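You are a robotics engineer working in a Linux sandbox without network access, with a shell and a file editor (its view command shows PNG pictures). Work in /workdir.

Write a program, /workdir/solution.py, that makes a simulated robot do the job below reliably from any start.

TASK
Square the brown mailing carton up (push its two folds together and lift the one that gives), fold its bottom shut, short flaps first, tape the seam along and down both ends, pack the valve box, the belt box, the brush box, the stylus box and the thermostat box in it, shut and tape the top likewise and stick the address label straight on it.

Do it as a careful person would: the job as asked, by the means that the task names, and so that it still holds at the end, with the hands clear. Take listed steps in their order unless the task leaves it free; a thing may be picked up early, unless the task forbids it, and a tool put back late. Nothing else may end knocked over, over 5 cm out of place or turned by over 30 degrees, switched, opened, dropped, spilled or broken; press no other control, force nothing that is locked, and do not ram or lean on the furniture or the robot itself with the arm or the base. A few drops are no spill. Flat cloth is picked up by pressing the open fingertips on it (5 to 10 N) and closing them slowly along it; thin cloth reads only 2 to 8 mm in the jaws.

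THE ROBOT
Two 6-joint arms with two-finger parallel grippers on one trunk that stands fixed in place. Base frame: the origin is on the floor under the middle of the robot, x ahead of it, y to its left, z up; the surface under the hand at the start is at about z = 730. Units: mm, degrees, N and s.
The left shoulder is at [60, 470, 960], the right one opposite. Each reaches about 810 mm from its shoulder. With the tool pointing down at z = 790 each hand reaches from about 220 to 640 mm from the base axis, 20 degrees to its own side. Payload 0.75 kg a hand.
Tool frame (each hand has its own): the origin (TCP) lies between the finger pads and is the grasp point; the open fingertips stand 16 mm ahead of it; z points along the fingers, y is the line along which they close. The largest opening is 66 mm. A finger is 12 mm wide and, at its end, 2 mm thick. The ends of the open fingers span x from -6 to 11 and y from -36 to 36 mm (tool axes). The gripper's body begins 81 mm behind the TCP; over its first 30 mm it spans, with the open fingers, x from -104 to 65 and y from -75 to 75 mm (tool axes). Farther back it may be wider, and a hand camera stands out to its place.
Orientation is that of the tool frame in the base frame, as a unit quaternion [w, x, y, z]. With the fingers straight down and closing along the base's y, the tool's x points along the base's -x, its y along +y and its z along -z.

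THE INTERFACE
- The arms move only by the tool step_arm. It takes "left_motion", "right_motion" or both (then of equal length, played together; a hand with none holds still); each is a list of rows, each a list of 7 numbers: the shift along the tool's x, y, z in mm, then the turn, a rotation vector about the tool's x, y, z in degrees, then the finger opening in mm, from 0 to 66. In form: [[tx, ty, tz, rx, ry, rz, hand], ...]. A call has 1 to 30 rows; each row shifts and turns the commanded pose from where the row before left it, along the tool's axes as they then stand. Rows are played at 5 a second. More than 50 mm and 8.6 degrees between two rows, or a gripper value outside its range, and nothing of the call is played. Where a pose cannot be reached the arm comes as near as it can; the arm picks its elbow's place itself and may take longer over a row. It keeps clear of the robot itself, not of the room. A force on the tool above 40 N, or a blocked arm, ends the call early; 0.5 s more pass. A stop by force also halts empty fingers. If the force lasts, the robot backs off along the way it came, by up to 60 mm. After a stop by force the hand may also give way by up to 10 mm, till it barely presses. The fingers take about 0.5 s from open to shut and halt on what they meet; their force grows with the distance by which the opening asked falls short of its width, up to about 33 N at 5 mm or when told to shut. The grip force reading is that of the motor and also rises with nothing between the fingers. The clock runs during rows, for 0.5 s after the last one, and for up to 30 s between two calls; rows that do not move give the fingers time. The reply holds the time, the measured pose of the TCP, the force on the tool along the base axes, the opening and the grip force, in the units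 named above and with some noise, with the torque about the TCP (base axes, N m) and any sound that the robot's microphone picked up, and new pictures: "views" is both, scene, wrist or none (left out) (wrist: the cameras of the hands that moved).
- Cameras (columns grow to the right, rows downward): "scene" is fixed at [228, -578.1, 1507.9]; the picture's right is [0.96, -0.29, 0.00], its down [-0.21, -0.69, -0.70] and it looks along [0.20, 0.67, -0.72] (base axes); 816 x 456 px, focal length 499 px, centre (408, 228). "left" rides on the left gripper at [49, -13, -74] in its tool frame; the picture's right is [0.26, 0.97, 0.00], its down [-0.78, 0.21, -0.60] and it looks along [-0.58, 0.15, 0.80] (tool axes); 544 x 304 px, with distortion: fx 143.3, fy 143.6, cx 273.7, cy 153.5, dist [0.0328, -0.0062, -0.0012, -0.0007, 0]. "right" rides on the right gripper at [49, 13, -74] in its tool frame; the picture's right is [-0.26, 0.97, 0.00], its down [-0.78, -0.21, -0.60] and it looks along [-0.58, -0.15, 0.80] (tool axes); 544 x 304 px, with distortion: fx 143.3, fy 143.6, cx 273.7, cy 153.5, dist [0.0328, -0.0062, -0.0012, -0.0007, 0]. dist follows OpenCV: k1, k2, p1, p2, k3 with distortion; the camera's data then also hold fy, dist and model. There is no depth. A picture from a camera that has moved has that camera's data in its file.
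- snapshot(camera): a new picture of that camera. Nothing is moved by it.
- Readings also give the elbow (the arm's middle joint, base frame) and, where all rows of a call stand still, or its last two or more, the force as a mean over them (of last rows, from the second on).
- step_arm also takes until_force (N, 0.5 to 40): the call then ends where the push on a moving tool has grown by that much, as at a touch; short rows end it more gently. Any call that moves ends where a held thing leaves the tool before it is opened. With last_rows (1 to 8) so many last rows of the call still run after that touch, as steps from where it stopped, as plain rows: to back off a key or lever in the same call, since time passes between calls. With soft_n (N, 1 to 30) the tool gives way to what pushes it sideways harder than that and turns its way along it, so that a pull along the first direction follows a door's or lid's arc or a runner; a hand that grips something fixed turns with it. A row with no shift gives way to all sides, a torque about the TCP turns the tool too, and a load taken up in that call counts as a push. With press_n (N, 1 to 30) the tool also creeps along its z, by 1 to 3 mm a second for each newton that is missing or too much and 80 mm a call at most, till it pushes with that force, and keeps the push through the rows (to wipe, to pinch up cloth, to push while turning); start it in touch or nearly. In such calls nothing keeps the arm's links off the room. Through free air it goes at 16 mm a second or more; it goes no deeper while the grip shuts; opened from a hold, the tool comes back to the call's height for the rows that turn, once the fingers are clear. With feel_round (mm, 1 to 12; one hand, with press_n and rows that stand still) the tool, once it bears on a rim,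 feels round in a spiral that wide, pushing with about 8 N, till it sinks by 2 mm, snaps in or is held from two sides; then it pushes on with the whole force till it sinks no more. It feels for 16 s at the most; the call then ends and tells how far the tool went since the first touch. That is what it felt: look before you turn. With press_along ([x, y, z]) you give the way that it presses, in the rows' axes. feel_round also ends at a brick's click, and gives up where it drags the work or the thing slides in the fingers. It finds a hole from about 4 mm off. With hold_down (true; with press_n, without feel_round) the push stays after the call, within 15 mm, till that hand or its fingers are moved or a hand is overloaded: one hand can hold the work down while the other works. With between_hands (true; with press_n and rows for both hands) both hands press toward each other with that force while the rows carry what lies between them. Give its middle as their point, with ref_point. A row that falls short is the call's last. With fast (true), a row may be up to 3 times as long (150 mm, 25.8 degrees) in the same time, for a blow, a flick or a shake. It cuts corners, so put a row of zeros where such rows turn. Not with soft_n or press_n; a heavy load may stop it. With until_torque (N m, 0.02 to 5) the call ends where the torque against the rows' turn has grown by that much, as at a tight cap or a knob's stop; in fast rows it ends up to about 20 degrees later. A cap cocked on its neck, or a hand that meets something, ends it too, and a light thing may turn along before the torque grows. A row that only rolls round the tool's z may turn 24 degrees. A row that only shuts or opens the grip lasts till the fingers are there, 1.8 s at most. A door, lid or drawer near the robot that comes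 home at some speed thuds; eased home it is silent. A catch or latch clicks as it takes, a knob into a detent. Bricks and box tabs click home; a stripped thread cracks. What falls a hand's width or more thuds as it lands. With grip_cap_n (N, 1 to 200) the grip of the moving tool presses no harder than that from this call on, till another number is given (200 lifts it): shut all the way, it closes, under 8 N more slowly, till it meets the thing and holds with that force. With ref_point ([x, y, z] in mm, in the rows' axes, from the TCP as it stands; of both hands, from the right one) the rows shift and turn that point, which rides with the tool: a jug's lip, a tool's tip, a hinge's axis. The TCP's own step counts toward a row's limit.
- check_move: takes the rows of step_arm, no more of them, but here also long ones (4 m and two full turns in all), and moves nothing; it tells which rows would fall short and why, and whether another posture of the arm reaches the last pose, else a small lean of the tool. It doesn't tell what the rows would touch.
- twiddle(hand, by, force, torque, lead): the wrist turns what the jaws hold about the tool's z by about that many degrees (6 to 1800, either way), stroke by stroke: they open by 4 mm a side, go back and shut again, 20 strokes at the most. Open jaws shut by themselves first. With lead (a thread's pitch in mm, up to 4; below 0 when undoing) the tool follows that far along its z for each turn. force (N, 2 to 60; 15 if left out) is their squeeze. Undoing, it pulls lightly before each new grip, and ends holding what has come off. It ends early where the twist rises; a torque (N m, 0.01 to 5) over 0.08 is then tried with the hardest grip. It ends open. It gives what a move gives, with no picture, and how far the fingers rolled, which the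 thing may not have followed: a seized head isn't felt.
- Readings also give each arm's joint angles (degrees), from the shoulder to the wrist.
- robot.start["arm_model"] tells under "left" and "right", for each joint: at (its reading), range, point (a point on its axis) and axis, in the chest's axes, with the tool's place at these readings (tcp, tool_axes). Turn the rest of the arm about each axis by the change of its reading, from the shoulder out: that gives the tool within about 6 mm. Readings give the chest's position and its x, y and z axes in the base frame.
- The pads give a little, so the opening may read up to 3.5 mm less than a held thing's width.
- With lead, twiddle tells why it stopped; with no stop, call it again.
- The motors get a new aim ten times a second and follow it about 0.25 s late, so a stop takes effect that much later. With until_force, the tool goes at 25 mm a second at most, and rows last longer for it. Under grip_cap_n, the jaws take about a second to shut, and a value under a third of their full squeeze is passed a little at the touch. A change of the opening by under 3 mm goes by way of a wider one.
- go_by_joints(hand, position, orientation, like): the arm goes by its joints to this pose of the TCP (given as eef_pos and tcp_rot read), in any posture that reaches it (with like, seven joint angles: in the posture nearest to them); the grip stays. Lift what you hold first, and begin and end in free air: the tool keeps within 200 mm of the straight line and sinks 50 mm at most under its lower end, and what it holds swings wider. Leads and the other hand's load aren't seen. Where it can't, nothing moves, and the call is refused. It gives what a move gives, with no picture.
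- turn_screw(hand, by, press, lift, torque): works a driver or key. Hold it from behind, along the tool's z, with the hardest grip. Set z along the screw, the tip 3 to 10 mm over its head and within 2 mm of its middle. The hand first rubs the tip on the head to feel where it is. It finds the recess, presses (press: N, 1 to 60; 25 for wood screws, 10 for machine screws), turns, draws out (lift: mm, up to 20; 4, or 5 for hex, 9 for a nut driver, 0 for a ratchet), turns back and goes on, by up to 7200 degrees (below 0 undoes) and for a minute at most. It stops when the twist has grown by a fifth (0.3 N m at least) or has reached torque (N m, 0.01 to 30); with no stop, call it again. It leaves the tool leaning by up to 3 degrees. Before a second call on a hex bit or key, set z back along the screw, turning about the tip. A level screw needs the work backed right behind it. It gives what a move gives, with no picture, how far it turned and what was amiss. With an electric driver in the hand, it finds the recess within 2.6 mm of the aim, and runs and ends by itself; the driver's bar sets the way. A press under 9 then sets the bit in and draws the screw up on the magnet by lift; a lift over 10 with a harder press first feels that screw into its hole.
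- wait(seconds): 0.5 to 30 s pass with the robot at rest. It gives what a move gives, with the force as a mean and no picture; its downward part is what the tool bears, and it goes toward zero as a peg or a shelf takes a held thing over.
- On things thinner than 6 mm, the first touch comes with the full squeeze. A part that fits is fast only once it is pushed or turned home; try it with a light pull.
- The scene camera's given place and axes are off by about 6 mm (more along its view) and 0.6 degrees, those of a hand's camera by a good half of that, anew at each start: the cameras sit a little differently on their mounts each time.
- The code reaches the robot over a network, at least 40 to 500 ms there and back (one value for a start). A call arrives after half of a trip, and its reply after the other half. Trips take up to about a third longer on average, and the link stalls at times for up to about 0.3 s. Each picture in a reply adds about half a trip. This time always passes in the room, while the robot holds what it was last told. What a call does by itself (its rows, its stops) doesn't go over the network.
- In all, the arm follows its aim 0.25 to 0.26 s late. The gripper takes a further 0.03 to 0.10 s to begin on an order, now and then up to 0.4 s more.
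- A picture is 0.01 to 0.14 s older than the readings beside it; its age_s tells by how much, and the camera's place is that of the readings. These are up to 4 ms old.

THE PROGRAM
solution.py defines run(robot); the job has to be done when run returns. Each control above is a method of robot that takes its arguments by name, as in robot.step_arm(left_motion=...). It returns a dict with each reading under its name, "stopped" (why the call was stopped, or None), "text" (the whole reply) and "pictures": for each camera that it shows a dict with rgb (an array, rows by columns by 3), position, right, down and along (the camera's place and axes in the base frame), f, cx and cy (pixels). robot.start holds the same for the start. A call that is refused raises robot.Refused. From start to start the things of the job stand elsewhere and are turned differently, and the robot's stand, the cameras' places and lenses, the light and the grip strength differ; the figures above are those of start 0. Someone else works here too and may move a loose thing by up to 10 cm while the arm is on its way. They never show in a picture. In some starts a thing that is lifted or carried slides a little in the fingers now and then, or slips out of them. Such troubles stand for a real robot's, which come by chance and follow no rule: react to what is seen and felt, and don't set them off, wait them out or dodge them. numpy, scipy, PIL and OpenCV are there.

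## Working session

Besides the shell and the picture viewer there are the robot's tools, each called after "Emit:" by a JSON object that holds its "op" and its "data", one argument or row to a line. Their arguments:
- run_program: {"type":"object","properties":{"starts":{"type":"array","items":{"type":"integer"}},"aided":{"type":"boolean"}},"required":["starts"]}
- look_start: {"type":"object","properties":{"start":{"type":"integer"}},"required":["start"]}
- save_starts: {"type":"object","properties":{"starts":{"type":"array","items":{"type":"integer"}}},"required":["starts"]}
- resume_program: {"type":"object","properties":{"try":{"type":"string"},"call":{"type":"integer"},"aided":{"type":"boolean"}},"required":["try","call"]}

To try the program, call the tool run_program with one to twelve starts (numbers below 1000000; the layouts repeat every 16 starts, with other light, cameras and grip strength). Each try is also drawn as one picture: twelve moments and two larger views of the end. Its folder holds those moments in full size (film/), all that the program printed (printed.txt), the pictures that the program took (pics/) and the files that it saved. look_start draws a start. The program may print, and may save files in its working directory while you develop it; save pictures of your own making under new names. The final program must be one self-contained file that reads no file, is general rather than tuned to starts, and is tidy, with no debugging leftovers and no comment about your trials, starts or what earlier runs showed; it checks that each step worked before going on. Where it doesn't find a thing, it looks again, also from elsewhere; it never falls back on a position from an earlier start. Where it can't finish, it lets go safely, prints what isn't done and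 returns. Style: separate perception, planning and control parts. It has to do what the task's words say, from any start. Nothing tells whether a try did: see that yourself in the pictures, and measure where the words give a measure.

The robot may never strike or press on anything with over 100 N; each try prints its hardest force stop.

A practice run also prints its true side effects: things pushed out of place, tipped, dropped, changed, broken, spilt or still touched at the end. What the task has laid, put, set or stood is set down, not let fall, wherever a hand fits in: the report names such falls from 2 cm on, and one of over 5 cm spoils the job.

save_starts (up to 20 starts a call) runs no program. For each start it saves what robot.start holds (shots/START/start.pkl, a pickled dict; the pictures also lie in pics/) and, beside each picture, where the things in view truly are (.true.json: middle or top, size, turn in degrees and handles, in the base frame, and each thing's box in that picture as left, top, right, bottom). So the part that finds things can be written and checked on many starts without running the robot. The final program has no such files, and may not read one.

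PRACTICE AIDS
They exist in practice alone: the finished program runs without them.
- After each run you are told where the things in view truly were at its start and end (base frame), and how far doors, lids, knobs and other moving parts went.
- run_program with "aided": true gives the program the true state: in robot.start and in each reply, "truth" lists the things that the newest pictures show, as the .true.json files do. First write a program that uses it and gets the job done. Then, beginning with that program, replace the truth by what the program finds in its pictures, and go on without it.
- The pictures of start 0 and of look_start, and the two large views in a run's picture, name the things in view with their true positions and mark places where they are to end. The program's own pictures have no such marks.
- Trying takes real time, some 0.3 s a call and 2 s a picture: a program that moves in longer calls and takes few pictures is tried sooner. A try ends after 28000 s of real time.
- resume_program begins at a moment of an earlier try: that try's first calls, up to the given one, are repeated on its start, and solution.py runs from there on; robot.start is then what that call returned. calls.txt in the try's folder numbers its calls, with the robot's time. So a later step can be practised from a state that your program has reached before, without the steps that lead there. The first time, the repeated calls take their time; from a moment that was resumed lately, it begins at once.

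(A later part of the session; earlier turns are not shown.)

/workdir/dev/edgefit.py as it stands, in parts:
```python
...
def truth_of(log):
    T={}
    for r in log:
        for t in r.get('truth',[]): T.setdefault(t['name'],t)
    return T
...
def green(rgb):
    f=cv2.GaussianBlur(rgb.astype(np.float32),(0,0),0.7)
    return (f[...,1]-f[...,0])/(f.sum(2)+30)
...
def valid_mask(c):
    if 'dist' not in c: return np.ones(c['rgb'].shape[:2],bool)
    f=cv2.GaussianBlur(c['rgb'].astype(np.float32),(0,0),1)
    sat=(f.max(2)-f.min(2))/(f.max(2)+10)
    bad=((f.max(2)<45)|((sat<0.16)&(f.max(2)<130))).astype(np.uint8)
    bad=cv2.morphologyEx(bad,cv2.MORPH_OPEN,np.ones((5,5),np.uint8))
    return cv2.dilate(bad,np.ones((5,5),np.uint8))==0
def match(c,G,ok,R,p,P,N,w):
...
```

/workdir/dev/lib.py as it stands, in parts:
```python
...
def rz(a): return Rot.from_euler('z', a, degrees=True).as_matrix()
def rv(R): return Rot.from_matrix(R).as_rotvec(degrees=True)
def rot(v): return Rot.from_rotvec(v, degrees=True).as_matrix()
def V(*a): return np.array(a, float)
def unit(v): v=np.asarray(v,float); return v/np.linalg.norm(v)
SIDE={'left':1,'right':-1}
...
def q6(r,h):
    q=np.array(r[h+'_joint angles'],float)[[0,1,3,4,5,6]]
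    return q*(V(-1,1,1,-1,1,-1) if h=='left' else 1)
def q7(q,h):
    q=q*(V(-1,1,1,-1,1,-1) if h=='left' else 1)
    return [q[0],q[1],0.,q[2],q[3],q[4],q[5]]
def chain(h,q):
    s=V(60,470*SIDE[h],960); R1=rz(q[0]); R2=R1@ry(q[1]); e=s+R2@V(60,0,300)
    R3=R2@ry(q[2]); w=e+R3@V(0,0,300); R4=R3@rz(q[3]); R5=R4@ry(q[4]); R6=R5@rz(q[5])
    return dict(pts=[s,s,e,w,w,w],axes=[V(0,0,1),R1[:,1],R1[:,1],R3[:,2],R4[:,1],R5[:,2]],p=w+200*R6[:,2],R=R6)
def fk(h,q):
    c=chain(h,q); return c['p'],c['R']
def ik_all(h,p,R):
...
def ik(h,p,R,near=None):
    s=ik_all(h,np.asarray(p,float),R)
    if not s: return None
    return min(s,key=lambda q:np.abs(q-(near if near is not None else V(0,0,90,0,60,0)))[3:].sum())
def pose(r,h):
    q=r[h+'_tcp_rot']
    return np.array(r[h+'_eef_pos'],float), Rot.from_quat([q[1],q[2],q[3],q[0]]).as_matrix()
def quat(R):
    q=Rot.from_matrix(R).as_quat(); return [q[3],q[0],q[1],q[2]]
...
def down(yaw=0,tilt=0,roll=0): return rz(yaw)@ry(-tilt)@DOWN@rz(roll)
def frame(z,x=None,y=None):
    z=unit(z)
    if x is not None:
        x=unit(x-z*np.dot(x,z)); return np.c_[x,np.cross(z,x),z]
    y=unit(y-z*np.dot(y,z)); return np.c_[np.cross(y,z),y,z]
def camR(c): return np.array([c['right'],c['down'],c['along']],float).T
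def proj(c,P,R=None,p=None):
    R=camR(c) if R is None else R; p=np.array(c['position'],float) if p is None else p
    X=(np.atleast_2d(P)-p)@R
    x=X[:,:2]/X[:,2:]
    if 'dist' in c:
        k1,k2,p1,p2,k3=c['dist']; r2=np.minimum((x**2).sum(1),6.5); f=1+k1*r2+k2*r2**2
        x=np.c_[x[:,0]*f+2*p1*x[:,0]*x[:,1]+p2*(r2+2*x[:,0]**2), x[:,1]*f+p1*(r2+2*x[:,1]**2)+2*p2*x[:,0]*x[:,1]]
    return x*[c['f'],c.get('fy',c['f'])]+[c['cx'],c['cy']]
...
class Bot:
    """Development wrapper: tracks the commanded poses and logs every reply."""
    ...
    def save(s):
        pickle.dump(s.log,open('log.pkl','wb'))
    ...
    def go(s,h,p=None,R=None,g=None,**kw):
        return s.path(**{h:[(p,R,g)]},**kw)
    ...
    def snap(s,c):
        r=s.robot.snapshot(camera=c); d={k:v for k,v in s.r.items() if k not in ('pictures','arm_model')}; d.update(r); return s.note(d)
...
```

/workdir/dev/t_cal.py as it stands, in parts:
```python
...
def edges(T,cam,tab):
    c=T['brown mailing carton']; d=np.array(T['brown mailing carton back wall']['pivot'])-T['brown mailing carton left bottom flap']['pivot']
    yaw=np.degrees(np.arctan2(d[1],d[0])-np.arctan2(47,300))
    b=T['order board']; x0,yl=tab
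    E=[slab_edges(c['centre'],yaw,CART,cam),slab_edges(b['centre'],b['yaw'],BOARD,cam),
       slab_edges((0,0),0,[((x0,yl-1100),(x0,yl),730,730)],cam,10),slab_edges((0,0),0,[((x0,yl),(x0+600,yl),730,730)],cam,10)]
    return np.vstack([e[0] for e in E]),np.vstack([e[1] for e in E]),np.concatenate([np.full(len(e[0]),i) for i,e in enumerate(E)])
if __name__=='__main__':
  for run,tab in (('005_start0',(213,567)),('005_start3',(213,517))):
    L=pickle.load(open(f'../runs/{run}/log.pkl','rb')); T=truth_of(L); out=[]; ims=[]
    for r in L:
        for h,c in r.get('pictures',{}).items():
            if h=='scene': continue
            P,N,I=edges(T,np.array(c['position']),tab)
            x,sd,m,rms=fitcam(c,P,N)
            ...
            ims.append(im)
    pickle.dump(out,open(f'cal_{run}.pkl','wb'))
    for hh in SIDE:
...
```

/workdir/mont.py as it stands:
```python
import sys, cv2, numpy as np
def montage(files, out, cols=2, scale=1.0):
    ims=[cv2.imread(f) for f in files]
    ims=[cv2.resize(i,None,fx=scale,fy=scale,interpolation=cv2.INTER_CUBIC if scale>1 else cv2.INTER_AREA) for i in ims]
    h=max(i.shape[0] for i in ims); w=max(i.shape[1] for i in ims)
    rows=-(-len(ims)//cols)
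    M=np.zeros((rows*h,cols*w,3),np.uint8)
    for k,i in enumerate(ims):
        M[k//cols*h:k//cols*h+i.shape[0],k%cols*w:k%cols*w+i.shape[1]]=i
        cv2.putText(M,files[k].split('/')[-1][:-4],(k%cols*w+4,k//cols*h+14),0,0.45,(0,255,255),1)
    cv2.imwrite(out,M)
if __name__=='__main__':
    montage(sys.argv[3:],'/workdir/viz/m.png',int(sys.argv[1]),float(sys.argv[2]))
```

```bash
cd /workdir/dev; cat > t_cal2.py <<'EOF'
from t_cal import *
def torques(h,q):
    c=chain(h,q); s,e,w,p=c['pts'][0],c['pts'][2],c['pts'][3],c['p']
    M=[((s+e)/2,0.8,1),((e+w)/2,0.6,2),(w+(p-w)*0.45,0.9,5)]
    return np.array([sum(np.dot(np.cross((m-c['pts'][j])/1000,[0,0,-9.81*k]),c['axes'][j]) for m,k,last in M if last>=j) for j in range(6)])
def campose(h,r,th):
    q=q6(r,h); tq=r['tq']
    p0,R0=fk(h,q); p,R=fk(h,q+th[:6]+np.r_[0,th[12:16],0]*tq+np.r_[0,th[16:20],0]*np.tanh(tq/0.1))
    c=r['pictures'][h]; Rm=R0.T@camR(c); pm=R0.T@(c['position']-p0)
    return R@rot(th[6:9])@Rm, p+R@(pm+th[9:12]), p-p0, R@R0.T
for run,tab in (('005_start0',(213,567)),('005_start3',(213,517))):
    out=pickle.load(open(f'cal_{run}.pkl','rb')); T=truth_of([o[1] for o in out])
    for hh in SIDE:
      D=[o for o in out if o[0]==hh and abs(o[1][hh+'_force'][1])<12]
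      for o in D: o[1]['tq']=torques(hh,q6(o[1],hh)); o[1]['G']=green(o[1]['pictures'][hh]['rgb']); o[1]['ok']=valid_mask(o[1]['pictures'][hh]); o[1]['E']=edges(T,o[1]['pictures'][hh]['position'],tab)
      for name,pr in (('offsets',np.r_[[4]*6,[.35]*3,[3]*3,[1e-4]*8,[2]*10]),('+sag',np.r_[[4]*6,[.35]*3,[3]*3,[1]*8,[2]*10])):
        def adj(P,I,th):
            P=P.copy(); e=th[20:]
            for k,cn in ((0,'brown mailing carton'),(1,'order board')):
                c=V(*T[cn]['centre']); P[I==k]=(P[I==k]-c)@rz(e[3*k+2]*.2).T+c+[e[3*k]*.3,e[3*k+1]*.3,0]
            P[I==2,0]+=e[6]*3+(P[I==2,1])*e[8]*.005; P[I==3,1]+=e[7]*3+(P[I==3,0]-400)*e[9]*.005
            return P
        th=np.zeros(30)
        M=[(o[4][0],o[4][1],o[4][2],np.full(len(o[4][0]),9)) for o in D]
        for w in (0,5,3,2,2):
            if w:
                M=[]
                for o in D:
                    r=o[1]; P,N,I=r['E']; R,p,_,_=campose(hh,r,th); good,m,n=match(r['pictures'][hh],r['G'],r['ok'],R,p,adj(P,I,th),N,w); M.append((P[good],m[good],n[good],I[good]))
            def f(th):
                res=[]
                for o,(P,m,n,I) in zip(D,M):
                    R,p,_,_=campose(hh,o[1],th); res.append(((proj(o[1]['pictures'][hh],adj(P,I,th),R,p)-m)*n).sum(1))
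                e=np.concatenate(res); s=max(w,3)/4 if w else 2
                return np.r_[np.sign(e)*s*np.sqrt(np.log1p((e/s)**2))/3,th/pr]
            s=least_squares(f,th,max_nfev=8); th=s.x
        print(run,hh,name,'n',len(s.fun),'rms %.2f'%(3*np.sqrt(np.mean(s.fun[:-30]**2))),'off',th[:6],'mount',th[6:12],'sag',(th[12:16]*100).round()/100*10,'bl',th[16:20],'tab',th[26:]*[3,3,1,1])
      rows=[]
      for o,(P,m,n,I) in zip(D,M):
        R,p,dp,dR=campose(hh,o[1],th); c=o[1]['pictures'][hh]; P=adj(P,I,th); tcp=pose(o[1],hh)[0]
        g=least_squares(lambda x:np.r_[((proj(c,P,rot(x[:3])@R,tcp+rot(x[:3])@(p-tcp)+x[3:])-m)*n).sum(1)/2,x[:3]/1,x[3:]/5],np.zeros(6),loss='cauchy',f_scale=.5)
        rows.append(np.r_[g.x,dp])
      rows=np.array(rows); print('   resid sd',rows[:,:6].std(0).round(2).tolist(),'dtcp mean',rows[:,6:].mean(0),'sd',rows[:,6:].std(0))
EOF
time python3 t_cal2.py
```

```text
005_start0 left offsets n 3682 rms 0.48 off [ 1.1  0.3 -0.8 -2.6  1.9 -0.2] mount [ 0.  -0.2  0.  -0.1 -1.1  2.2] sag [-0.  0.  0.  0.] bl [ 0. -0.  0.  0.] tab [-0.  -3.3 -0.7  1.2]
005_start0 left +sag n 3682 rms 0.47 off [ 1.2  0.5 -1.2 -2.7  1.9 -0.2] mount [ 0.  -0.2  0.  -0.2 -0.9  2.6] sag [-0.5  1.2  2.3  0.2] bl [ 0.  -0.1 -0.  -0. ] tab [-0.  -3.6 -0.6  1.1]
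   resid sd [0.2, 0.17, 0.09, 0.58, 0.8, 0.89] dtcp mean [-1.6  0.3  3.1] sd [2.7 1.7 2.5]
005_start0 right offsets n 3448 rms 0.45 off [ 0.4  0.7 -0.7 -0.6  0.4 -1.1] mount [-0.   0.4 -0.   0.7  0.6 -1.4] sag [-0.  0. -0.  0.] bl [ 0. -0. -0.  0.] tab [-0.1  0.7 -0.5 -0.1]
005_start0 right +sag n 3448 rms 0.44 off [ 0.3  0.6 -0.3 -0.6  0.5 -1. ] mount [-0.   0.4 -0.   0.6  0.7 -0.6] sag [-0.1 -1.3  1.2  5.3] bl [ 0.  -0.  -0.  -0.1] tab [-0.1  0.3 -0.4 -0.1]
   resid sd [0.15, 0.27, 0.15, 1.18, 0.75, 0.8] dtcp mean [ 0.2  1.3 -1.6] sd [0.4 0.4 0.6]
005_start3 left offsets n 3608 rms 0.41 off [ 2.2 -0.2 -0.2 -5.1  1.2 -1.5] mount [ 0.2  0.2 -0.  -3.5  2.3  1.2] sag [-0. -0. -0.  0.] bl [-0. -0. -0.  0.] tab [ 0.  -4.5 -0.6  1.1]
005_start3 left +sag n 3611 rms 0.41 off [ 2.2 -0.2 -0.1 -5.1  1.2 -1.5] mount [ 0.2  0.2 -0.  -3.6  2.3  1.2] sag [-0.  -0.4  0.3  0.2] bl [-0. -0. -0.  0.] tab [ 0.  -4.5 -0.6  1.1]
   resid sd [0.16, 0.23, 0.08, 1.2, 0.99, 0.56] dtcp mean [-3.3  0.3  2.4] sd [4.8 2.7 4.2]
005_start3 right offsets n 3479 rms 0.49 off [-1.   0.1 -0.2  2.8  1.5 -0.2] mount [ 0.2 -0.   0.  -0.6  0.2 -2.4] sag [-0. -0. -0. -0.] bl [ 0. -0. -0. -0.] tab [-0.1  2.7  1.7 -0.1]
005_start3 right +sag n 3498 rms 0.46 off [-1.1  0.6  0.2  2.8  1.6 -0.2] mount [ 0.2 -0.1 -0.  -0.1  0.4 -2.8] sag [-0.4 -2.1 -0.2  2.4] bl [ 0.   0.  -0.1 -0.1] tab [-0.   3.1  1.7 -0.2]
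   resid sd [0.19, 0.15, 0.12, 0.93, 1.72, 0.72] dtcp mean [0.8 0.8 4.8] sd [3.  1.4 2.5]
real	0m45.960s
user	1m12.736s
sys	0m0.207s
```

```bash
cd /workdir; cat >> dev/lib.py <<'EOF'

CAL={0:{'left':V(1.1,.3,-.8,-2.6,1.9,-.2, 0,-.2,0,-.1,-1.1,2.2),'right':V(.4,.7,-.7,-.6,.4,-1.1, 0,.4,0,.7,.6,-1.4)},
     3:{'left':V(2.2,-.2,-.2,-5.1,1.2,-1.5, .2,.2,0,-3.5,2.3,1.2),'right':V(-1,.1,-.2,2.8,1.5,-.2, .2,0,0,-.6,.2,-2.4)}}
def qexact(r,h):
    q=q6(r,h); return q
def truecam(r,h,cal):
    c=dict(r['pictures'][h])
    if h=='scene': return c
    th=cal[h]; q=q6(r,h); p0,R0=fk(h,q); p,R=fk(h,q+th[:6]); pm,Rm=pose(r,h)
    dR=R@R0.T; pt=pm+p-p0; Rt=dR@Rm
    Rc=Rt@rot(th[6:9])@Rm.T@camR(c); pc=pt+Rt@(Rm.T@(c['position']-pm)+th[9:12])
    c.update(position=pc,right=Rc[:,0],down=Rc[:,1],along=Rc[:,2]); return c
class TBot(Bot):
    """All poses are true poses; joint offsets are taken out row by row."""
    def __init__(s,robot,cal,state=None):
        Bot.__init__(s,robot); s.cal=cal; s.q={h:q6(s.r,h) for h in SIDE}; s.aim={h:s.true(h) for h in SIDE}; s.n=0
        if state:
            L=pickle.load(open(f'/workdir/runs/{state[0]}/log.pkl','rb')); st=[r for r in L if r.get('n')==state[1]][0]
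            s.cmd,s.aim,s.q,s.g=[dict(x) for x in st['state']]; s.n=state[1]
            d={k:v for k,v in st.items() if k!='pictures'}; d.update(s.r); s.r=d; s.log=[r for r in L if r.get('n',0)<=state[1]]
    def note(s,r):
        s.n+=1; r['n']=s.n; r['state']=[dict(x) for x in (s.cmd,s.aim,s.q,s.g)]
        return Bot.note(s,r)
    def true(s,h,r=None):
        r=r or s.r; q=q6(r,h); p0,R0=fk(h,q); p,R=fk(h,q+s.cal[h][:6]); pm,Rm=pose(r,h)
        return pm+p-p0,R@R0.T@Rm
    def toread(s,h,p,R,near):
        q=ik(h,p,R,near+s.cal[h][:6])
        if q is None: raise RuntimeError(f'unreachable {h} {p} z {R[:,2]} x {R[:,0]}')
        if np.abs(q-near).max()>60: print('   big joint jump',h,near,q)
        q=q-s.cal[h][:6]; return q,fk(h,q)
    def path(s,left=None,right=None,step=30.,rstep=7.5,still=0,**kw):
        W={h:list(w) for h,w in (('left',left),('right',right)) if w}
        n=len(next(iter(W.values()))); rows={h:[] for h in W}; st={h:[] for h in W}
        cur={h:s.aim[h] for h in W}; cmd=dict(s.cmd); q=dict(s.q); G=dict(s.g)
        for i in range(n):
            k=1
            for h in W:
                p,R,g=W[h][i]; p=cur[h][0] if p is None else np.asarray(p,float); R=cur[h][1] if R is None else R
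                W[h][i]=(p,R,g)
                k=max(k,int(np.ceil(np.linalg.norm(p-cur[h][0])/step-1e-6)),int(np.ceil(np.linalg.norm(rv(cur[h][1].T@R))/rstep-1e-6)))
            for h in W:
                p,R,g=W[h][i]; p0,R0=cur[h]; v=rv(R0.T@R)
                if g is not None: G[h]=float(g)
                for j in range(1,k+1):
                    a=(p0+(p-p0)*j/k,R0@rot(v*j/k)); q[h],c=s.toread(h,*a,q[h])
                    d=np.r_[cmd[h][1].T@(c[0]-cmd[h][0]),rv(cmd[h][1].T@c[1])]
                    if np.linalg.norm(d[3:])>8.55:
                        d[3:]*=8.55/np.linalg.norm(d[3:]); c=(c[0],cmd[h][1]@rot(d[3:]))
                    rows[h].append([float(x) for x in d]+[G[h]]); cmd[h]=c; st[h].append((c,a,q[h],G[h]))
                cur[h]=(p,R)
        for h in W:
            rows[h]+=[[0,0,0,0,0,0,G[h]]]*still; st[h]+=[st[h][-1]]*still
        N=len(next(iter(rows.values()))); views=kw.pop('views',None)
        for a in range(0,N,30):
            k=dict(kw)
            if views and a+30>=N: k['views']=views
            r=s.robot.step_arm(**{h+'_motion':rows[h][a:a+30] for h in W},**k)
            for h in W: s.cmd[h],s.aim[h],s.q[h],s.g[h]=st[h][min(N,a+30)-1]
            if r['stopped']:
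                print('  stopped:',r['stopped'])
                for h in W: s.cmd[h]=pose(r,h); s.aim[h]=s.true(h,r); s.q[h]=q6(r,h)
                return s.note(r)
            s.note(r)
        return r
    def jgo(s,h,p,R,near=None):
        p=np.asarray(p,float); q=ik(h,p,R,s.q[h] if near is None else near)
        if q is None: raise RuntimeError(f'unreachable {h} {p}')
        q=q-s.cal[h][:6]; pc,Rc=fk(h,q)
        r=s.robot.go_by_joints(hand=h,position=[float(x) for x in pc],orientation=[float(x) for x in quat(Rc)],like=[float(x) for x in q7(q,h)])
        s.cmd[h]=(pc,Rc); s.aim[h]=(p,R); s.q[h]=q; return s.note(r)
    def settle(s,h,p,tol=1.5,n=3,**kw):
        for i in range(n):
            e=np.asarray(p)-s.true(h)[0]
            if np.linalg.norm(e)<tol: break
            s.go(h,s.aim[h][0]+e,**kw)
    def show(s,h,tag=''):
        p,R=s.true(h)
        print(s.n,tag,h[0],'p',p,'dp',p-s.aim[h][0],'dR',rv(R@s.aim[h][1].T),'F',V(*s.r.get(h+'_mean force',s.r[h+'_force'])),'w',s.r[h+'_grip_width'])
    def look(s,h,name=None):
        r=s.snap(h); cv2.imwrite(f'v{s.n:03d}_{name or h}.png',r['pictures'][h]['rgb'][...,::-1]); return r
CAMP={'left':V(49,-13,-74),'right':V(49,13,-74)}
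CAMR={'left':np.array([[.26,.97,0],[-.78,.21,-.6],[-.58,.15,.8]]).T,'right':np.array([[-.26,.97,0],[-.78,-.21,-.6],[-.58,-.15,.8]]).T}
def runner(f):
    def run(robot):
        box=[]
        try: f(robot,box)
        finally:
            if box: box[0].save()
    return run
EOF
cat > solution.py <<'EOF'
import sys; sys.path.insert(0,'/workdir/dev')
from lib import *
@runner
def run(robot,box):
    b=TBot(robot,CAL[0]); box.append(b)
    G=rz(-14); gc=V(439,-430,759); h='right'
    b.go(h,[330,-300,950],down(-14,-20))
    for p,R in (([480,-440,850],down(-14,-35)),([540,-460,830],down(-14,-35)),([535,-450,820],down(-14,-10))):
        b.go(h,p,R,still=1); b.look(h)
    b.go(h,[420,-430,880],down(-14,0))
    p=gc+G@V(-62,-17.5,0)
    b.go(h,p+[0,0,60],down(-14),50); b.settle(h,p+[0,0,60]); b.show(h)
    b.go(h,b.aim[h][0]-[0,0,63],step=15); b.settle(h,p-[0,0,3]); b.show(h); b.look(h)
    b.go(h,g=0,still=2); b.show(h); print(b.r['right_gripper_force'])
    b.go(h,b.aim[h][0]+[0,0,200],step=15,still=3); b.show(h); print(b.r['right_moment']); b.look(h)
    print([t for t in b.r['truth'] if 'gun' in t['name']])
EOF
```

```text
(no output)
```

Emit:
{"op": "run_program", "data": {
  "starts": [0],
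  "aided": true
}}

```text
start 0: the program ran to its end; ended at 25 s after 19 calls; force stops 0; side effects: order gun is still touched; picture: runs/006_start0/film.png
truly, at the start (base frame, mm): brown mailing carton middle [394.0, 5.0, 732.0], turned -94.0 degrees; valve box middle [498.0, 416.0, 758.0], turned -32.0 degrees; brown mailing carton inside top [350.0, 8.0, 813.0], turned -94.0 degrees; belt box middle [445.0, 312.0, 751.0], turned -32.0 degrees; brush box middle [391.0, 477.0, 753.0], turned -32.0 degrees; stylus box middle [358.0, 361.0, 750.0], turned -32.0 degrees; thermostat box middle [294.0, 418.0, 755.0], turned -32.0 degrees; address label middle [545.0, -254.0, 805.0], turned -104.0 degrees; brown mailing carton left bottom flap middle [309.0, 41.0, 738.0], turned to 0.0 degrees (shut 90.0, open 0.0); brown mailing carton front bottom flap middle [303.0, 11.0, 732.0], turned to 0.0 degrees (shut 90.0, open 0.0); brown mailing carton left wall middle [396.0, 35.0, 738.0], turned to 2.0 degrees (shut 90.0, open 0.0); brown mailing carton back bottom flap middle [292.0, -149.0, 741.0], turned to 0.0 degrees (shut 90.0, open 0.0); brown mailing carton back wall middle [383.0, -155.0, 741.0], turned to 178.0 degrees (shut 90.0, open 0.0); brown mailing carton right bottom flap middle [294.0, -179.0, 735.0], turned to -0.0 degrees (shut 90.0, open 0.0); brown mailing carton left top flap middle [483.0, 29.0, 738.0], turned to 0.0 degrees (shut 90.0, open 0.0); order board middle [397.0, 401.0, 734.0], turned -122.0 degrees
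truly, at the end (base frame, mm): brown mailing carton middle [394.0, 5.0, 732.0], turned -94.0 degrees; valve box middle [498.0, 416.0, 758.0], turned -32.0 degrees; brown mailing carton inside top [350.0, 8.0, 813.0], turned -94.0 degrees; belt box middle [445.0, 312.0, 751.0], turned -32.0 degrees; brush box middle [391.0, 477.0, 753.0], turned -32.0 degrees; stylus box middle [358.0, 361.0, 750.0], turned -32.0 degrees; thermostat box middle [294.0, 418.0, 755.0], turned -32.0 degrees; address label middle [545.0, -254.0, 805.0], turned -104.0 degrees; red tape gun middle [425.0, -431.0, 899.0], turned -14.0 degrees; order board middle [397.0, 401.0, 734.0], turned -122.0 degrees; label feeder middle [570.0, -261.0, 767.0], turned -104.0 degrees; brown mailing carton right wall middle [381.0, -185.0, 735.0], turned to 2.0 degrees (shut 90.0, open 0.0); brown mailing carton right top flap middle [469.0, -191.0, 735.0], turned to -0.0 degrees (shut 90.0, open 0.0); brown mailing carton back wall middle [383.0, -155.0, 741.0], turned to 178.0 degrees (shut 90.0, open 0.0); red t-shirt middle [696.0, 273.0, 760.0]; brown mailing carton back top flap middle [475.0, -161.0, 741.0], turned to 0.0 degrees (shut 90.0, open 0.0)
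truly, parts that move: brown mailing carton left bottom flap turns from 90 (shut) to 0 (open) degrees: 0 at the start, 0 to 0 on the way, 0 at the end; brown mailing carton front bottom flap turns from 90 (shut) to 0 (open) degrees: 0 at the start, 0 to 0 on the way, 0 at the end; brown mailing carton left wall turns from 90 (shut) to 0 (open) degrees: 2 at the start, 2 to 2 on the way, 2 at the end; brown mailing carton back bottom flap turns from 90 (shut) to 0 (open) degrees: 0 at the start, 0 to 0 on the way, 0 at the end; brown mailing carton back wall turns from 90 (shut) to 0 (open) degrees: 178 at the start, 178 to 178 on the way, 178 at the end; brown mailing carton right bottom flap turns from 90 (shut) to 0 (open) degrees: -0 at the start, -0 to -0 on the way, -0 at the end; brown mailing carton left top flap turns from 90 (shut) to 0 (open) degrees: 0 at the start, 0 to 0 on the way, 0 at the end; brown mailing carton right wall turns from 90 (shut) to 0 (open) degrees: 2 at the start, 2 to 2 on the way, 2 at the end
11  r p [ 374.6 -432.2  817.9] dp [1.6 6.4 1.2] dR [ 1.4 -0.5  0.1] F [0.5 0.7 2.1] w 50.1
15  r p [ 374.7 -432.2  756.2] dp [-5.9  5.3 -4.2] dR [1.2 0.8 0.2] F [-4.  -1.4 -1.2] w 50.1
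17  r p [ 375.6 -432.5  757.1] dp [-5.   5.  -3.3] dR [1.  0.9 0.1] F [-2.8 -0.7 -0.2] w 21.6
33.2
18  r p [ 372.8 -434.8  946.6] dp [ -7.8   2.6 -13.9] dR [1.  2.5 0.3] F [ 0.   0.2 -8.6] w 21.6
[0.03, 0.24, -0.01]
[{'name': 'red tape gun', 'centre': [425.0, -431.0, 899.0], 'size': [307.0, 125.0, 58.0], 'yaw': -14.0, 'tilt': 46, 'foot_top_z': [768.0, 1029.0], 'handles': [[357.0, -432.0, 965.0]]}]
```

```bash
cd /workdir; python3 mont.py 3 1 runs/006_start0/v*.png; python3 - <<'EOF'
import sys; sys.path.insert(0,'/workdir/dev')
from lib import *
L=pickle.load(open('runs/006_start0/log.pkl','rb'))
ims=[]
G=rz(-14); gc=V(439,-430,0)
for r in [r for r in L[1:] if 'pictures' in r and r['pictures']][:3]:
    c=truecam(r,'right',CAL[0]); print(r['n'],c['position'],G.T@(c['position']-gc))
    A,B=np.meshgrid(np.arange(-40,170,.25),np.arange(70,-70,-.25))
    P=np.c_[A.ravel(),B.ravel(),np.full(A.size,784.)]@G.T+gc
    uv=proj(c,P).reshape(*A.shape,2).astype(np.float32)
    im=cv2.remap(c['rgb'],uv[...,0],uv[...,1],cv2.INTER_CUBIC)[...,::-1]
    im=(255*(im/255.)**.6).astype(np.uint8).copy()
    for g in range(-40,170,20): cv2.line(im,((g+40)*4,0),((g+40)*4,560),(200,200,200),1); cv2.putText(im,str(g),((g+40)*4,12),0,.45,(0,255,255),1)
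    for g in range(-60,70,20): cv2.line(im,(0,(70-g)*4),(840,(70-g)*4),(200,200,200),1); cv2.putText(im,str(g),(0,(70-g)*4),0,.45,(0,255,255),1)
    ims.append(im)
cv2.imwrite('viz/g.png',np.hstack(ims[:2]))
EOF
```

```text
3 [ 486.7 -426.9  937.3] [ 45.5  14.6 937.3]
5 [ 546.1 -444.4  914.9] [107.4  11.9 914.9]
7 [ 504.2 -428.   891. ] [ 62.8  17.7 891. ]
```

View /workdir/viz/m.png

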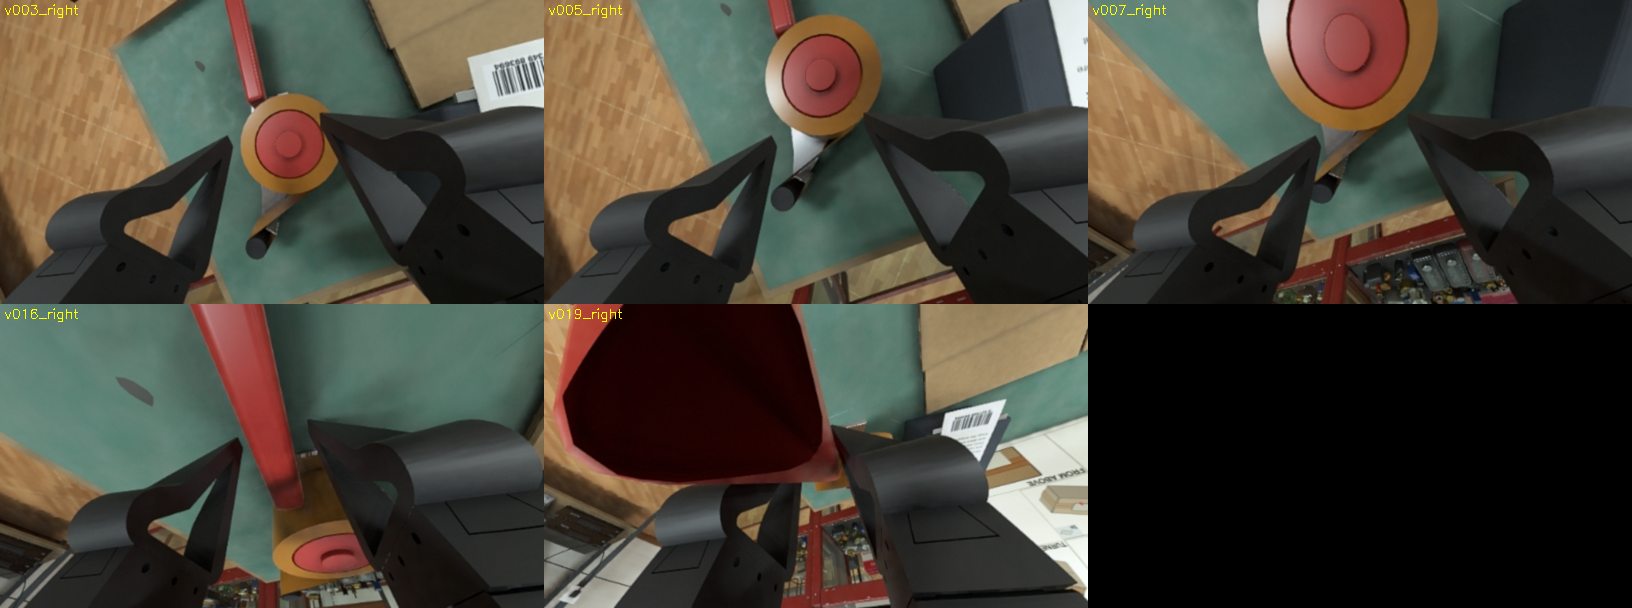

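View /workdir/viz/g.png

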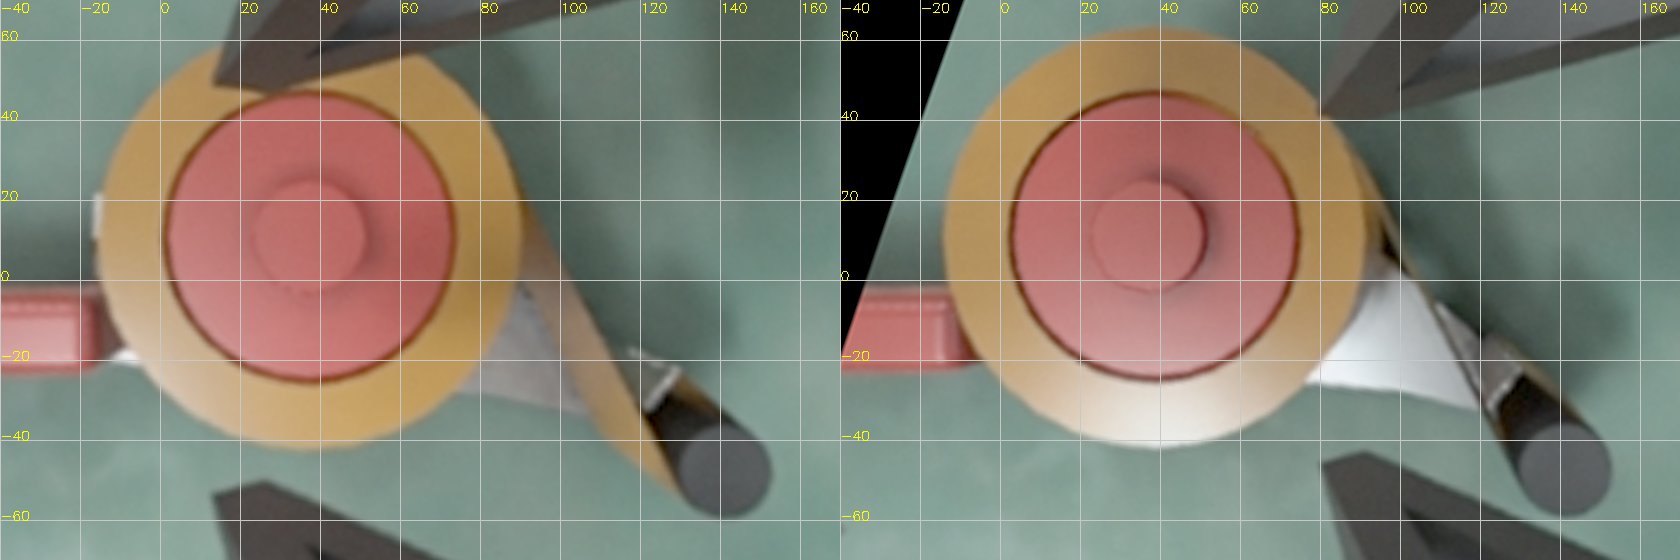

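```bash
cd /workdir; cat >> dev/lib.py <<'EOF'
def thing(b,name):
    for t in b.r.get('truth',[]):
        if t['name'].endswith(name): return t
def brief(b,*names):
    for n in names:
        t=thing(b,n)
        if t: print('     ',n,{k:t[k] for k in ('centre','yaw','tilt','foot_top_z','now','handles') if k in t})
def angles(b):
    print('     ',{t['name'][21:].replace(' flap','').replace('bottom','b').replace('top','t'):round(t['now']) for t in b.r.get('truth',[]) if 'now' in t})
EOF
cat > solution.py <<'EOF'
import sys; sys.path.insert(0,'/workdir/dev')
from lib import *
@runner
def run(robot,box):
    b=TBot(robot,CAL[0]); box.append(b)
    h='right'
    b.go(h,[330,-400,900],down(-14,-20)); b.look(h)
    for a,tilt,dz in ((-36,0,-5),(-36,25,-6),(-30,35,-8),(-45,0,5)):
        t=thing(b,'gun'); G=rz(t['yaw']); hp=V(*t['handles'][0])
        R=down(t['yaw'],tilt); p=hp+G@V(a+93.7,0,dz)
        b.go(h,p-R[:,2]*60,R,45); b.settle(h,p-R[:,2]*60)
        b.go(h,b.aim[h][0]+R[:,2]*60,step=15); b.settle(h,p); b.show(h,f'--{a} {tilt}')
        b.go(h,g=0,still=1); p0=b.aim[h][0]; print(b.r['right_moment'])
        b.go(h,p0+[0,0,45],step=8,still=3); b.show(h); print(b.r['right_moment']); brief(b,'gun')
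        robot.wait(seconds=3); b.go(h,still=1); brief(b,'gun')
        b.go(h,p0,step=10); b.go(h,g=45); b.go(h,p0-R[:,2]*70); brief(b,'gun')
EOF
```

```text
(no output)
```

Emit:
{"op": "run_program", "data": {
  "starts": [0],
  "aided": true
}}

```text
start 0: the program ran to its end; ended at 87 s after 56 calls; force stops 0; side effects: none; picture: runs/007_start0/film.png
truly, at the start (base frame, mm): brown mailing carton middle [394.0, 5.0, 732.0], turned -94.0 degrees; valve box middle [498.0, 416.0, 758.0], turned -32.0 degrees; brown mailing carton inside top [350.0, 8.0, 813.0], turned -94.0 degrees; belt box middle [445.0, 312.0, 751.0], turned -32.0 degrees; brush box middle [391.0, 477.0, 753.0], turned -32.0 degrees; stylus box middle [358.0, 361.0, 750.0], turned -32.0 degrees; thermostat box middle [294.0, 418.0, 755.0], turned -32.0 degrees; address label middle [545.0, -254.0, 805.0], turned -104.0 degrees; brown mailing carton left bottom flap middle [309.0, 41.0, 738.0], turned to 0.0 degrees (shut 90.0, open 0.0); brown mailing carton front bottom flap middle [303.0, 11.0, 732.0], turned to 0.0 degrees (shut 90.0, open 0.0); brown mailing carton left wall middle [396.0, 35.0, 738.0], turned to 2.0 degrees (shut 90.0, open 0.0); brown mailing carton back bottom flap middle [292.0, -149.0, 741.0], turned to 0.0 degrees (shut 90.0, open 0.0); brown mailing carton back wall middle [383.0, -155.0, 741.0], turned to 178.0 degrees (shut 90.0, open 0.0); brown mailing carton right bottom flap middle [294.0, -179.0, 735.0], turned to -0.0 degrees (shut 90.0, open 0.0); brown mailing carton left top flap middle [483.0, 29.0, 738.0], turned to 0.0 degrees (shut 90.0, open 0.0); order board middle [397.0, 401.0, 734.0], turned -122.0 degrees
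truly, at the end (base frame, mm): brown mailing carton middle [394.0, 5.0, 732.0], turned -94.0 degrees; valve box middle [498.0, 416.0, 758.0], turned -32.0 degrees; brown mailing carton inside top [350.0, 8.0, 813.0], turned -94.0 degrees; belt box middle [445.0, 312.0, 751.0], turned -32.0 degrees; brush box middle [391.0, 477.0, 753.0], turned -32.0 degrees; stylus box middle [358.0, 361.0, 750.0], turned -32.0 degrees; thermostat box middle [294.0, 418.0, 755.0], turned -32.0 degrees; address label middle [545.0, -254.0, 805.0], turned -104.0 degrees; red tape gun middle [455.0, -440.0, 759.0], turned -13.0 degrees; label feeder middle [570.0, -261.0, 767.0], turned -104.0 degrees; brown mailing carton right wall middle [381.0, -185.0, 735.0], turned to 2.0 degrees (shut 90.0, open 0.0); order board middle [397.0, 401.0, 734.0], turned -122.0 degrees; brown mailing carton right top flap middle [469.0, -191.0, 735.0], turned to -0.0 degrees (shut 90.0, open 0.0); brown mailing carton back wall middle [383.0, -155.0, 741.0], turned to 178.0 degrees (shut 90.0, open 0.0); brown mailing carton back top flap middle [475.0, -161.0, 741.0], turned to 0.0 degrees (shut 90.0, open 0.0); brown mailing carton back bottom flap middle [292.0, -149.0, 741.0], turned to 0.0 degrees (shut 90.0, open 0.0)
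truly, parts that move: brown mailing carton left bottom flap turns from 90 (shut) to 0 (open) degrees: 0 at the start, 0 to 0 on the way, 0 at the end; brown mailing carton front bottom flap turns from 90 (shut) to 0 (open) degrees: 0 at the start, 0 to 0 on the way, 0 at the end; brown mailing carton left wall turns from 90 (shut) to 0 (open) degrees: 2 at the start, 2 to 2 on the way, 2 at the end; brown mailing carton back bottom flap turns from 90 (shut) to 0 (open) degrees: 0 at the start, 0 to 0 on the way, 0 at the end; brown mailing carton back wall turns from 90 (shut) to 0 (open) degrees: 178 at the start, 178 to 178 on the way, 178 at the end; brown mailing carton right bottom flap turns from 90 (shut) to 0 (open) degrees: -0 at the start, -0 to -0 on the way, -0 at the end; brown mailing carton left top flap turns from 90 (shut) to 0 (open) degrees: 0 at the start, 0 to 0 on the way, 0 at the end; brown mailing carton right wall turns from 90 (shut) to 0 (open) degrees: 2 at the start, 2 to 2 on the way, 2 at the end
 0.29, -0.09]
12  r p [ 393.4 -439.   788.9] dp [-10.8   5.2 -11.9] dR [1.3 2.  0.3] F [ 0.2  0.4 -9.1] w 21.8
[0.01, 0.17, 0.05]
      gun {'centre': [434.0, -432.0, 789.0], 'yaw': -14.0, 'tilt': 8, 'foot_top_z': [737.0, 840.0], 'handles': [[340.0, -427.0, 802.0]]}
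      gun {'centre': [436.0, -432.0, 787.0], 'yaw': -14.0, 'tilt': 11, 'foot_top_z': [728.0, 846.0], 'handles': [[343.0, -428.0, 805.0]]}
      gun {'centre': [444.0, -433.0, 759.0], 'yaw': -14.0, 'tilt': 0, 'foot_top_z': [730.0, 788.0], 'handles': [[349.0, -427.0, 759.0]]}
21 ---36 25 r p [ 405.1 -439.7  752.8] dp [-4.2  8.7 -0.5] dR [1.3 0.3 0.4] F [-4.4 -0.3  3.6] w 44.8
[-0.17, 0.23, -0.03]
23  r p [ 403.  -443.2  787.6] dp [ -6.4   5.2 -10.7] dR [ 1.1  1.8 -0.3] F [ 3.8  0.4 -7.6] w 21.5
[0.06, 0.2, -0.02]
      gun {'centre': [441.0, -436.0, 792.0], 'yaw': -15.0, 'tilt': 2, 'foot_top_z': [759.0, 826.0], 'handles': [[346.0, -429.0, 795.0]]}
      gun {'centre': [441.0, -436.0, 793.0], 'yaw': -15.0, 'tilt': 2, 'foot_top_z': [759.0, 827.0], 'handles': [[346.0, -429.0, 796.0]]}
      gun {'centre': [445.0, -435.0, 759.0], 'yaw': -14.0, 'tilt': 0, 'foot_top_z': [730.0, 788.0], 'handles': [[351.0, -429.0, 759.0]]}
34 ---30 35 r p [ 412.9 -445.8  750.2] dp [-1.9  1.7 -0.7] dR [ 1.2  0.  -1.1] F [-5.8 -2.3  6.2] w 44.6
[-0.2, 0.37, 0.04]
36  r p [ 410.7 -443.3  785.6] dp [ -4.    4.2 -10.2] dR [ 1.2  1.3 -0.5] F [ 4.1  1.1 -9.4] w 21.9
[-0.02, 0.19, -0.05]
      gun {'centre': [452.0, -437.0, 793.0], 'yaw': -15.0, 'tilt': 1, 'foot_top_z': [760.0, 826.0], 'handles': [[357.0, -431.0, 795.0]]}
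      gun {'centre': [452.0, -437.0, 793.0], 'yaw': -15.0, 'tilt': 1, 'foot_top_z': [760.0, 826.0], 'handles': [[357.0, -430.0, 795.0]]}
      gun {'centre': [453.0, -437.0, 759.0], 'yaw': -13.0, 'tilt': 0, 'foot_top_z': [730.0, 788.0], 'handles': [[358.0, -432.0, 759.0]]}
46 ---45 0 r p [ 401.5 -443.7  761.6] dp [-3.1  6.7 -5.5] dR [1.2 0.8 0.1] F [ 1.9  0.2 -4.2] w 44.9
[-0.04, 0.26, -0.03]
48  r p [ 395.2 -444.4  799.5] dp [ -9.4   5.9 -12.7] dR [1.2 1.9 0.6] F [ 2.9  0.3 -8.7] w 21.6
[0.02, 0.26, 0.04]
      gun {'centre': [447.0, -439.0, 794.0], 'yaw': -12.0, 'tilt': 3, 'foot_top_z': [757.0, 831.0], 'handles': [[352.0, -436.0, 799.0]]}
      gun {'centre': [447.0, -439.0, 795.0], 'yaw': -12.0, 'tilt': 3, 'foot_top_z': [758.0, 832.0], 'handles': [[352.0, -436.0, 799.0]]}
      gun {'centre': [455.0, -440.0, 759.0], 'yaw': -13.0, 'tilt': 0, 'foot_top_z': [730.0, 788.0], 'handles': [[360.0, -437.0, 759.0]]}
```

```bash
cd /workdir; cat >> dev/lib.py <<'EOF'
Z=V(0,0,1)
def dirv(a): return V(np.cos(np.radians(a)),np.sin(np.radians(a)),0)
def gunR(mdir,lean):
    m=dirv(mdir); l=np.radians(lean); a=-Z*np.cos(l)-m*np.sin(l); bb=-m*np.cos(l)+Z*np.sin(l)
    return np.c_[a,bb,np.cross(a,bb)]
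def guntool(roller,mdir,lean,tilt=30,grip=V(-174,30.5,-5)):
    G=gunR(mdir,lean); return np.asarray(roller,float)+G@grip,G@down(0,tilt)
EOF
cd dev; cat > t_r.py <<'EOF'
from lib import *
for tilt in (30,):
 for c in ([380,0],[430,-40]):
  for md in (60,90,120,150):
   for top in (915,838):
    m=dirv(md); C=V(*c,top); o=[]
    for s,dz,l in ((-126,-45,0),(-113,12,20),(0,12,30),(113,12,45),(126,-45,60)):
        p,R=guntool(C+m*s+Z*dz,md,l,tilt); q=ik_all('right',p,R)
        o.append(' '.join(str(x[2:].round().astype(int).tolist()).replace(' ','') for x in q[:1]) or '-%d'%np.linalg.norm(p-200*R[:,2]-V(60,-470,960)))
    print(tilt,c,md,top,*o)
EOF
python3 t_r.py
```

```text
30 [380, 0] 60 915 [90,-56,96,-67] [43,-63,116,-108] -723 -880 -926
30 [380, 0] 60 838 [97,-56,89,-56] [58,-57,108,-94] -703 -867 -923
30 [380, 0] 90 915 [110,-68,57,-81] [78,-63,80,-111] -638 -791 -835
30 [380, 0] 90 838 [117,-77,53,-65] [88,-65,74,-99] -616 -777 -832
30 [380, 0] 120 915 [109,-56,16,-118] [92,-59,43,-129] [64,-63,64,-134] -659 -691
30 [380, 0] 120 838 [116,-112,14,-60] [102,-75,37,-109] [74,-69,58,-120] -642 -687
30 [380, 0] 150 915 [86,54,28,115] [89,4,19,152] [92,-58,28,-147] [80,-74,52,-138] [77,-87,61,-132]
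30 [380, 0] 150 838 [93,78,23,89] [99,16,5,141] [101,-85,23,-117] [87,-84,49,-123] [79,-92,61,-121]
30 [430, -40] 60 915 [97,-59,88,-69] [54,-62,107,-107] -705 -864 -910
30 [430, -40] 60 838 [104,-60,81,-58] [66,-59,101,-94] -685 -851 -907
30 [430, -40] 90 915 [112,-69,48,-85] [83,-63,72,-114] -617 -765 -807
30 [430, -40] 90 838 [119,-83,45,-66] [93,-68,66,-101] [34,-64,87,-128] -750 -803
30 [430, -40] 120 915 [106,-25,10,-153] [93,-55,35,-137] [73,-63,56,-134] -625 -653
30 [430, -40] 120 838 [113,-141,7,-37] [103,-76,29,-113] [82,-72,51,-119] -607 -649
30 [430, -40] 150 915 [79,56,36,111] [87,26,22,128] [96,-50,20,-158] [91,-78,44,-135] [91,-93,56,-125]
30 [430, -40] 150 838 [86,73,30,91] [96,56,11,96] [105,-92,15,-114] [98,-91,43,-117] [93,-100,57,-113]
```

```bash
cd /workdir; cat >> dev/lib.py <<'EOF'
def aimcam(h,campos,target,up=None,near=None):
    """tool pose whose camera stands at campos and sees target between the fingers' tips, a little above"""
    best=None; d=unit(np.asarray(target,float)-campos); v=unit(CAMR[h]@V(0,-.45,1))
    for a in range(0,360,15):
        R=frame(d,x=V(.01,.02,1))@rz(a)@frame(v,x=V(1,0,0)).T; p=campos-R@CAMP[h]
        for q in ik_all(h,p,R):
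            w=p-200*R[:,2]; cost=abs(q[3])+.5*abs(q[5])+3*max(0,35-abs(q[4]))+5*max(0,880-w[2])+5*max(0,800-p[2])+(0 if near is None else np.abs(q-near).sum())
            if best is None or cost<best[0]: best=(cost,p,R,q)
    return best[1:]
def pickgun(b,t,tilt=30,a=-33):
    h='right'; G=rz(t['yaw']); hp=V(*t['handles'][0])
    R=down(t['yaw'],tilt); p=hp+G@V(a+93.7,0,-5)
    b.go(h,p-R[:,2]*60,R,45); b.settle(h,p-R[:,2]*60)
    b.go(h,b.aim[h][0]+R[:,2]*60,step=15); b.settle(h,p); b.show(h,'at gun')
    b.go(h,g=0,still=1)
GUN0={'yaw':-14,'handles':[[344,-424,759]]}
EOF
cat > solution.py <<'EOF'
import sys; sys.path.insert(0,'/workdir/dev')
from lib import *
@runner
def run(robot,box):
    b=TBot(robot,CAL[0]); box.append(b)
    h='right'
    b.go(h,[330,-400,900],down(-14,0))
    pickgun(b,GUN0)
    b.go(h,b.aim[h][0]+[0,0,30],step=10)
    b.go(h,[350,-330,1080])
    RO=V(400,20,880)
    p,R=guntool(RO,110,0); b.jgo(h,p,R,V(50,0,100,-70,50,-110)); b.settle(h,p); b.show(h); b.look(h); brief(b,'gun')
    m=dirv(110); w=np.cross(Z,m)
    for off in (-w*150+Z*10, -w*150-m*40+Z*10, -w*130+m*80):
        p,R,q=aimcam('left',RO+off+V(0,0,0),RO,near=None) if False else (None,None,None)
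    for cp in (RO+V(0,150,0),RO+V(-110,110,20),RO+V(100,120,20)):
        try:
            p,R,q=aimcam('left',cp,RO); print(p,q); b.jgo('left',p,R,q); b.look('left')
        except Exception as e: print(e)
    b.look('scene')
EOF
```

```text
(no output)
```

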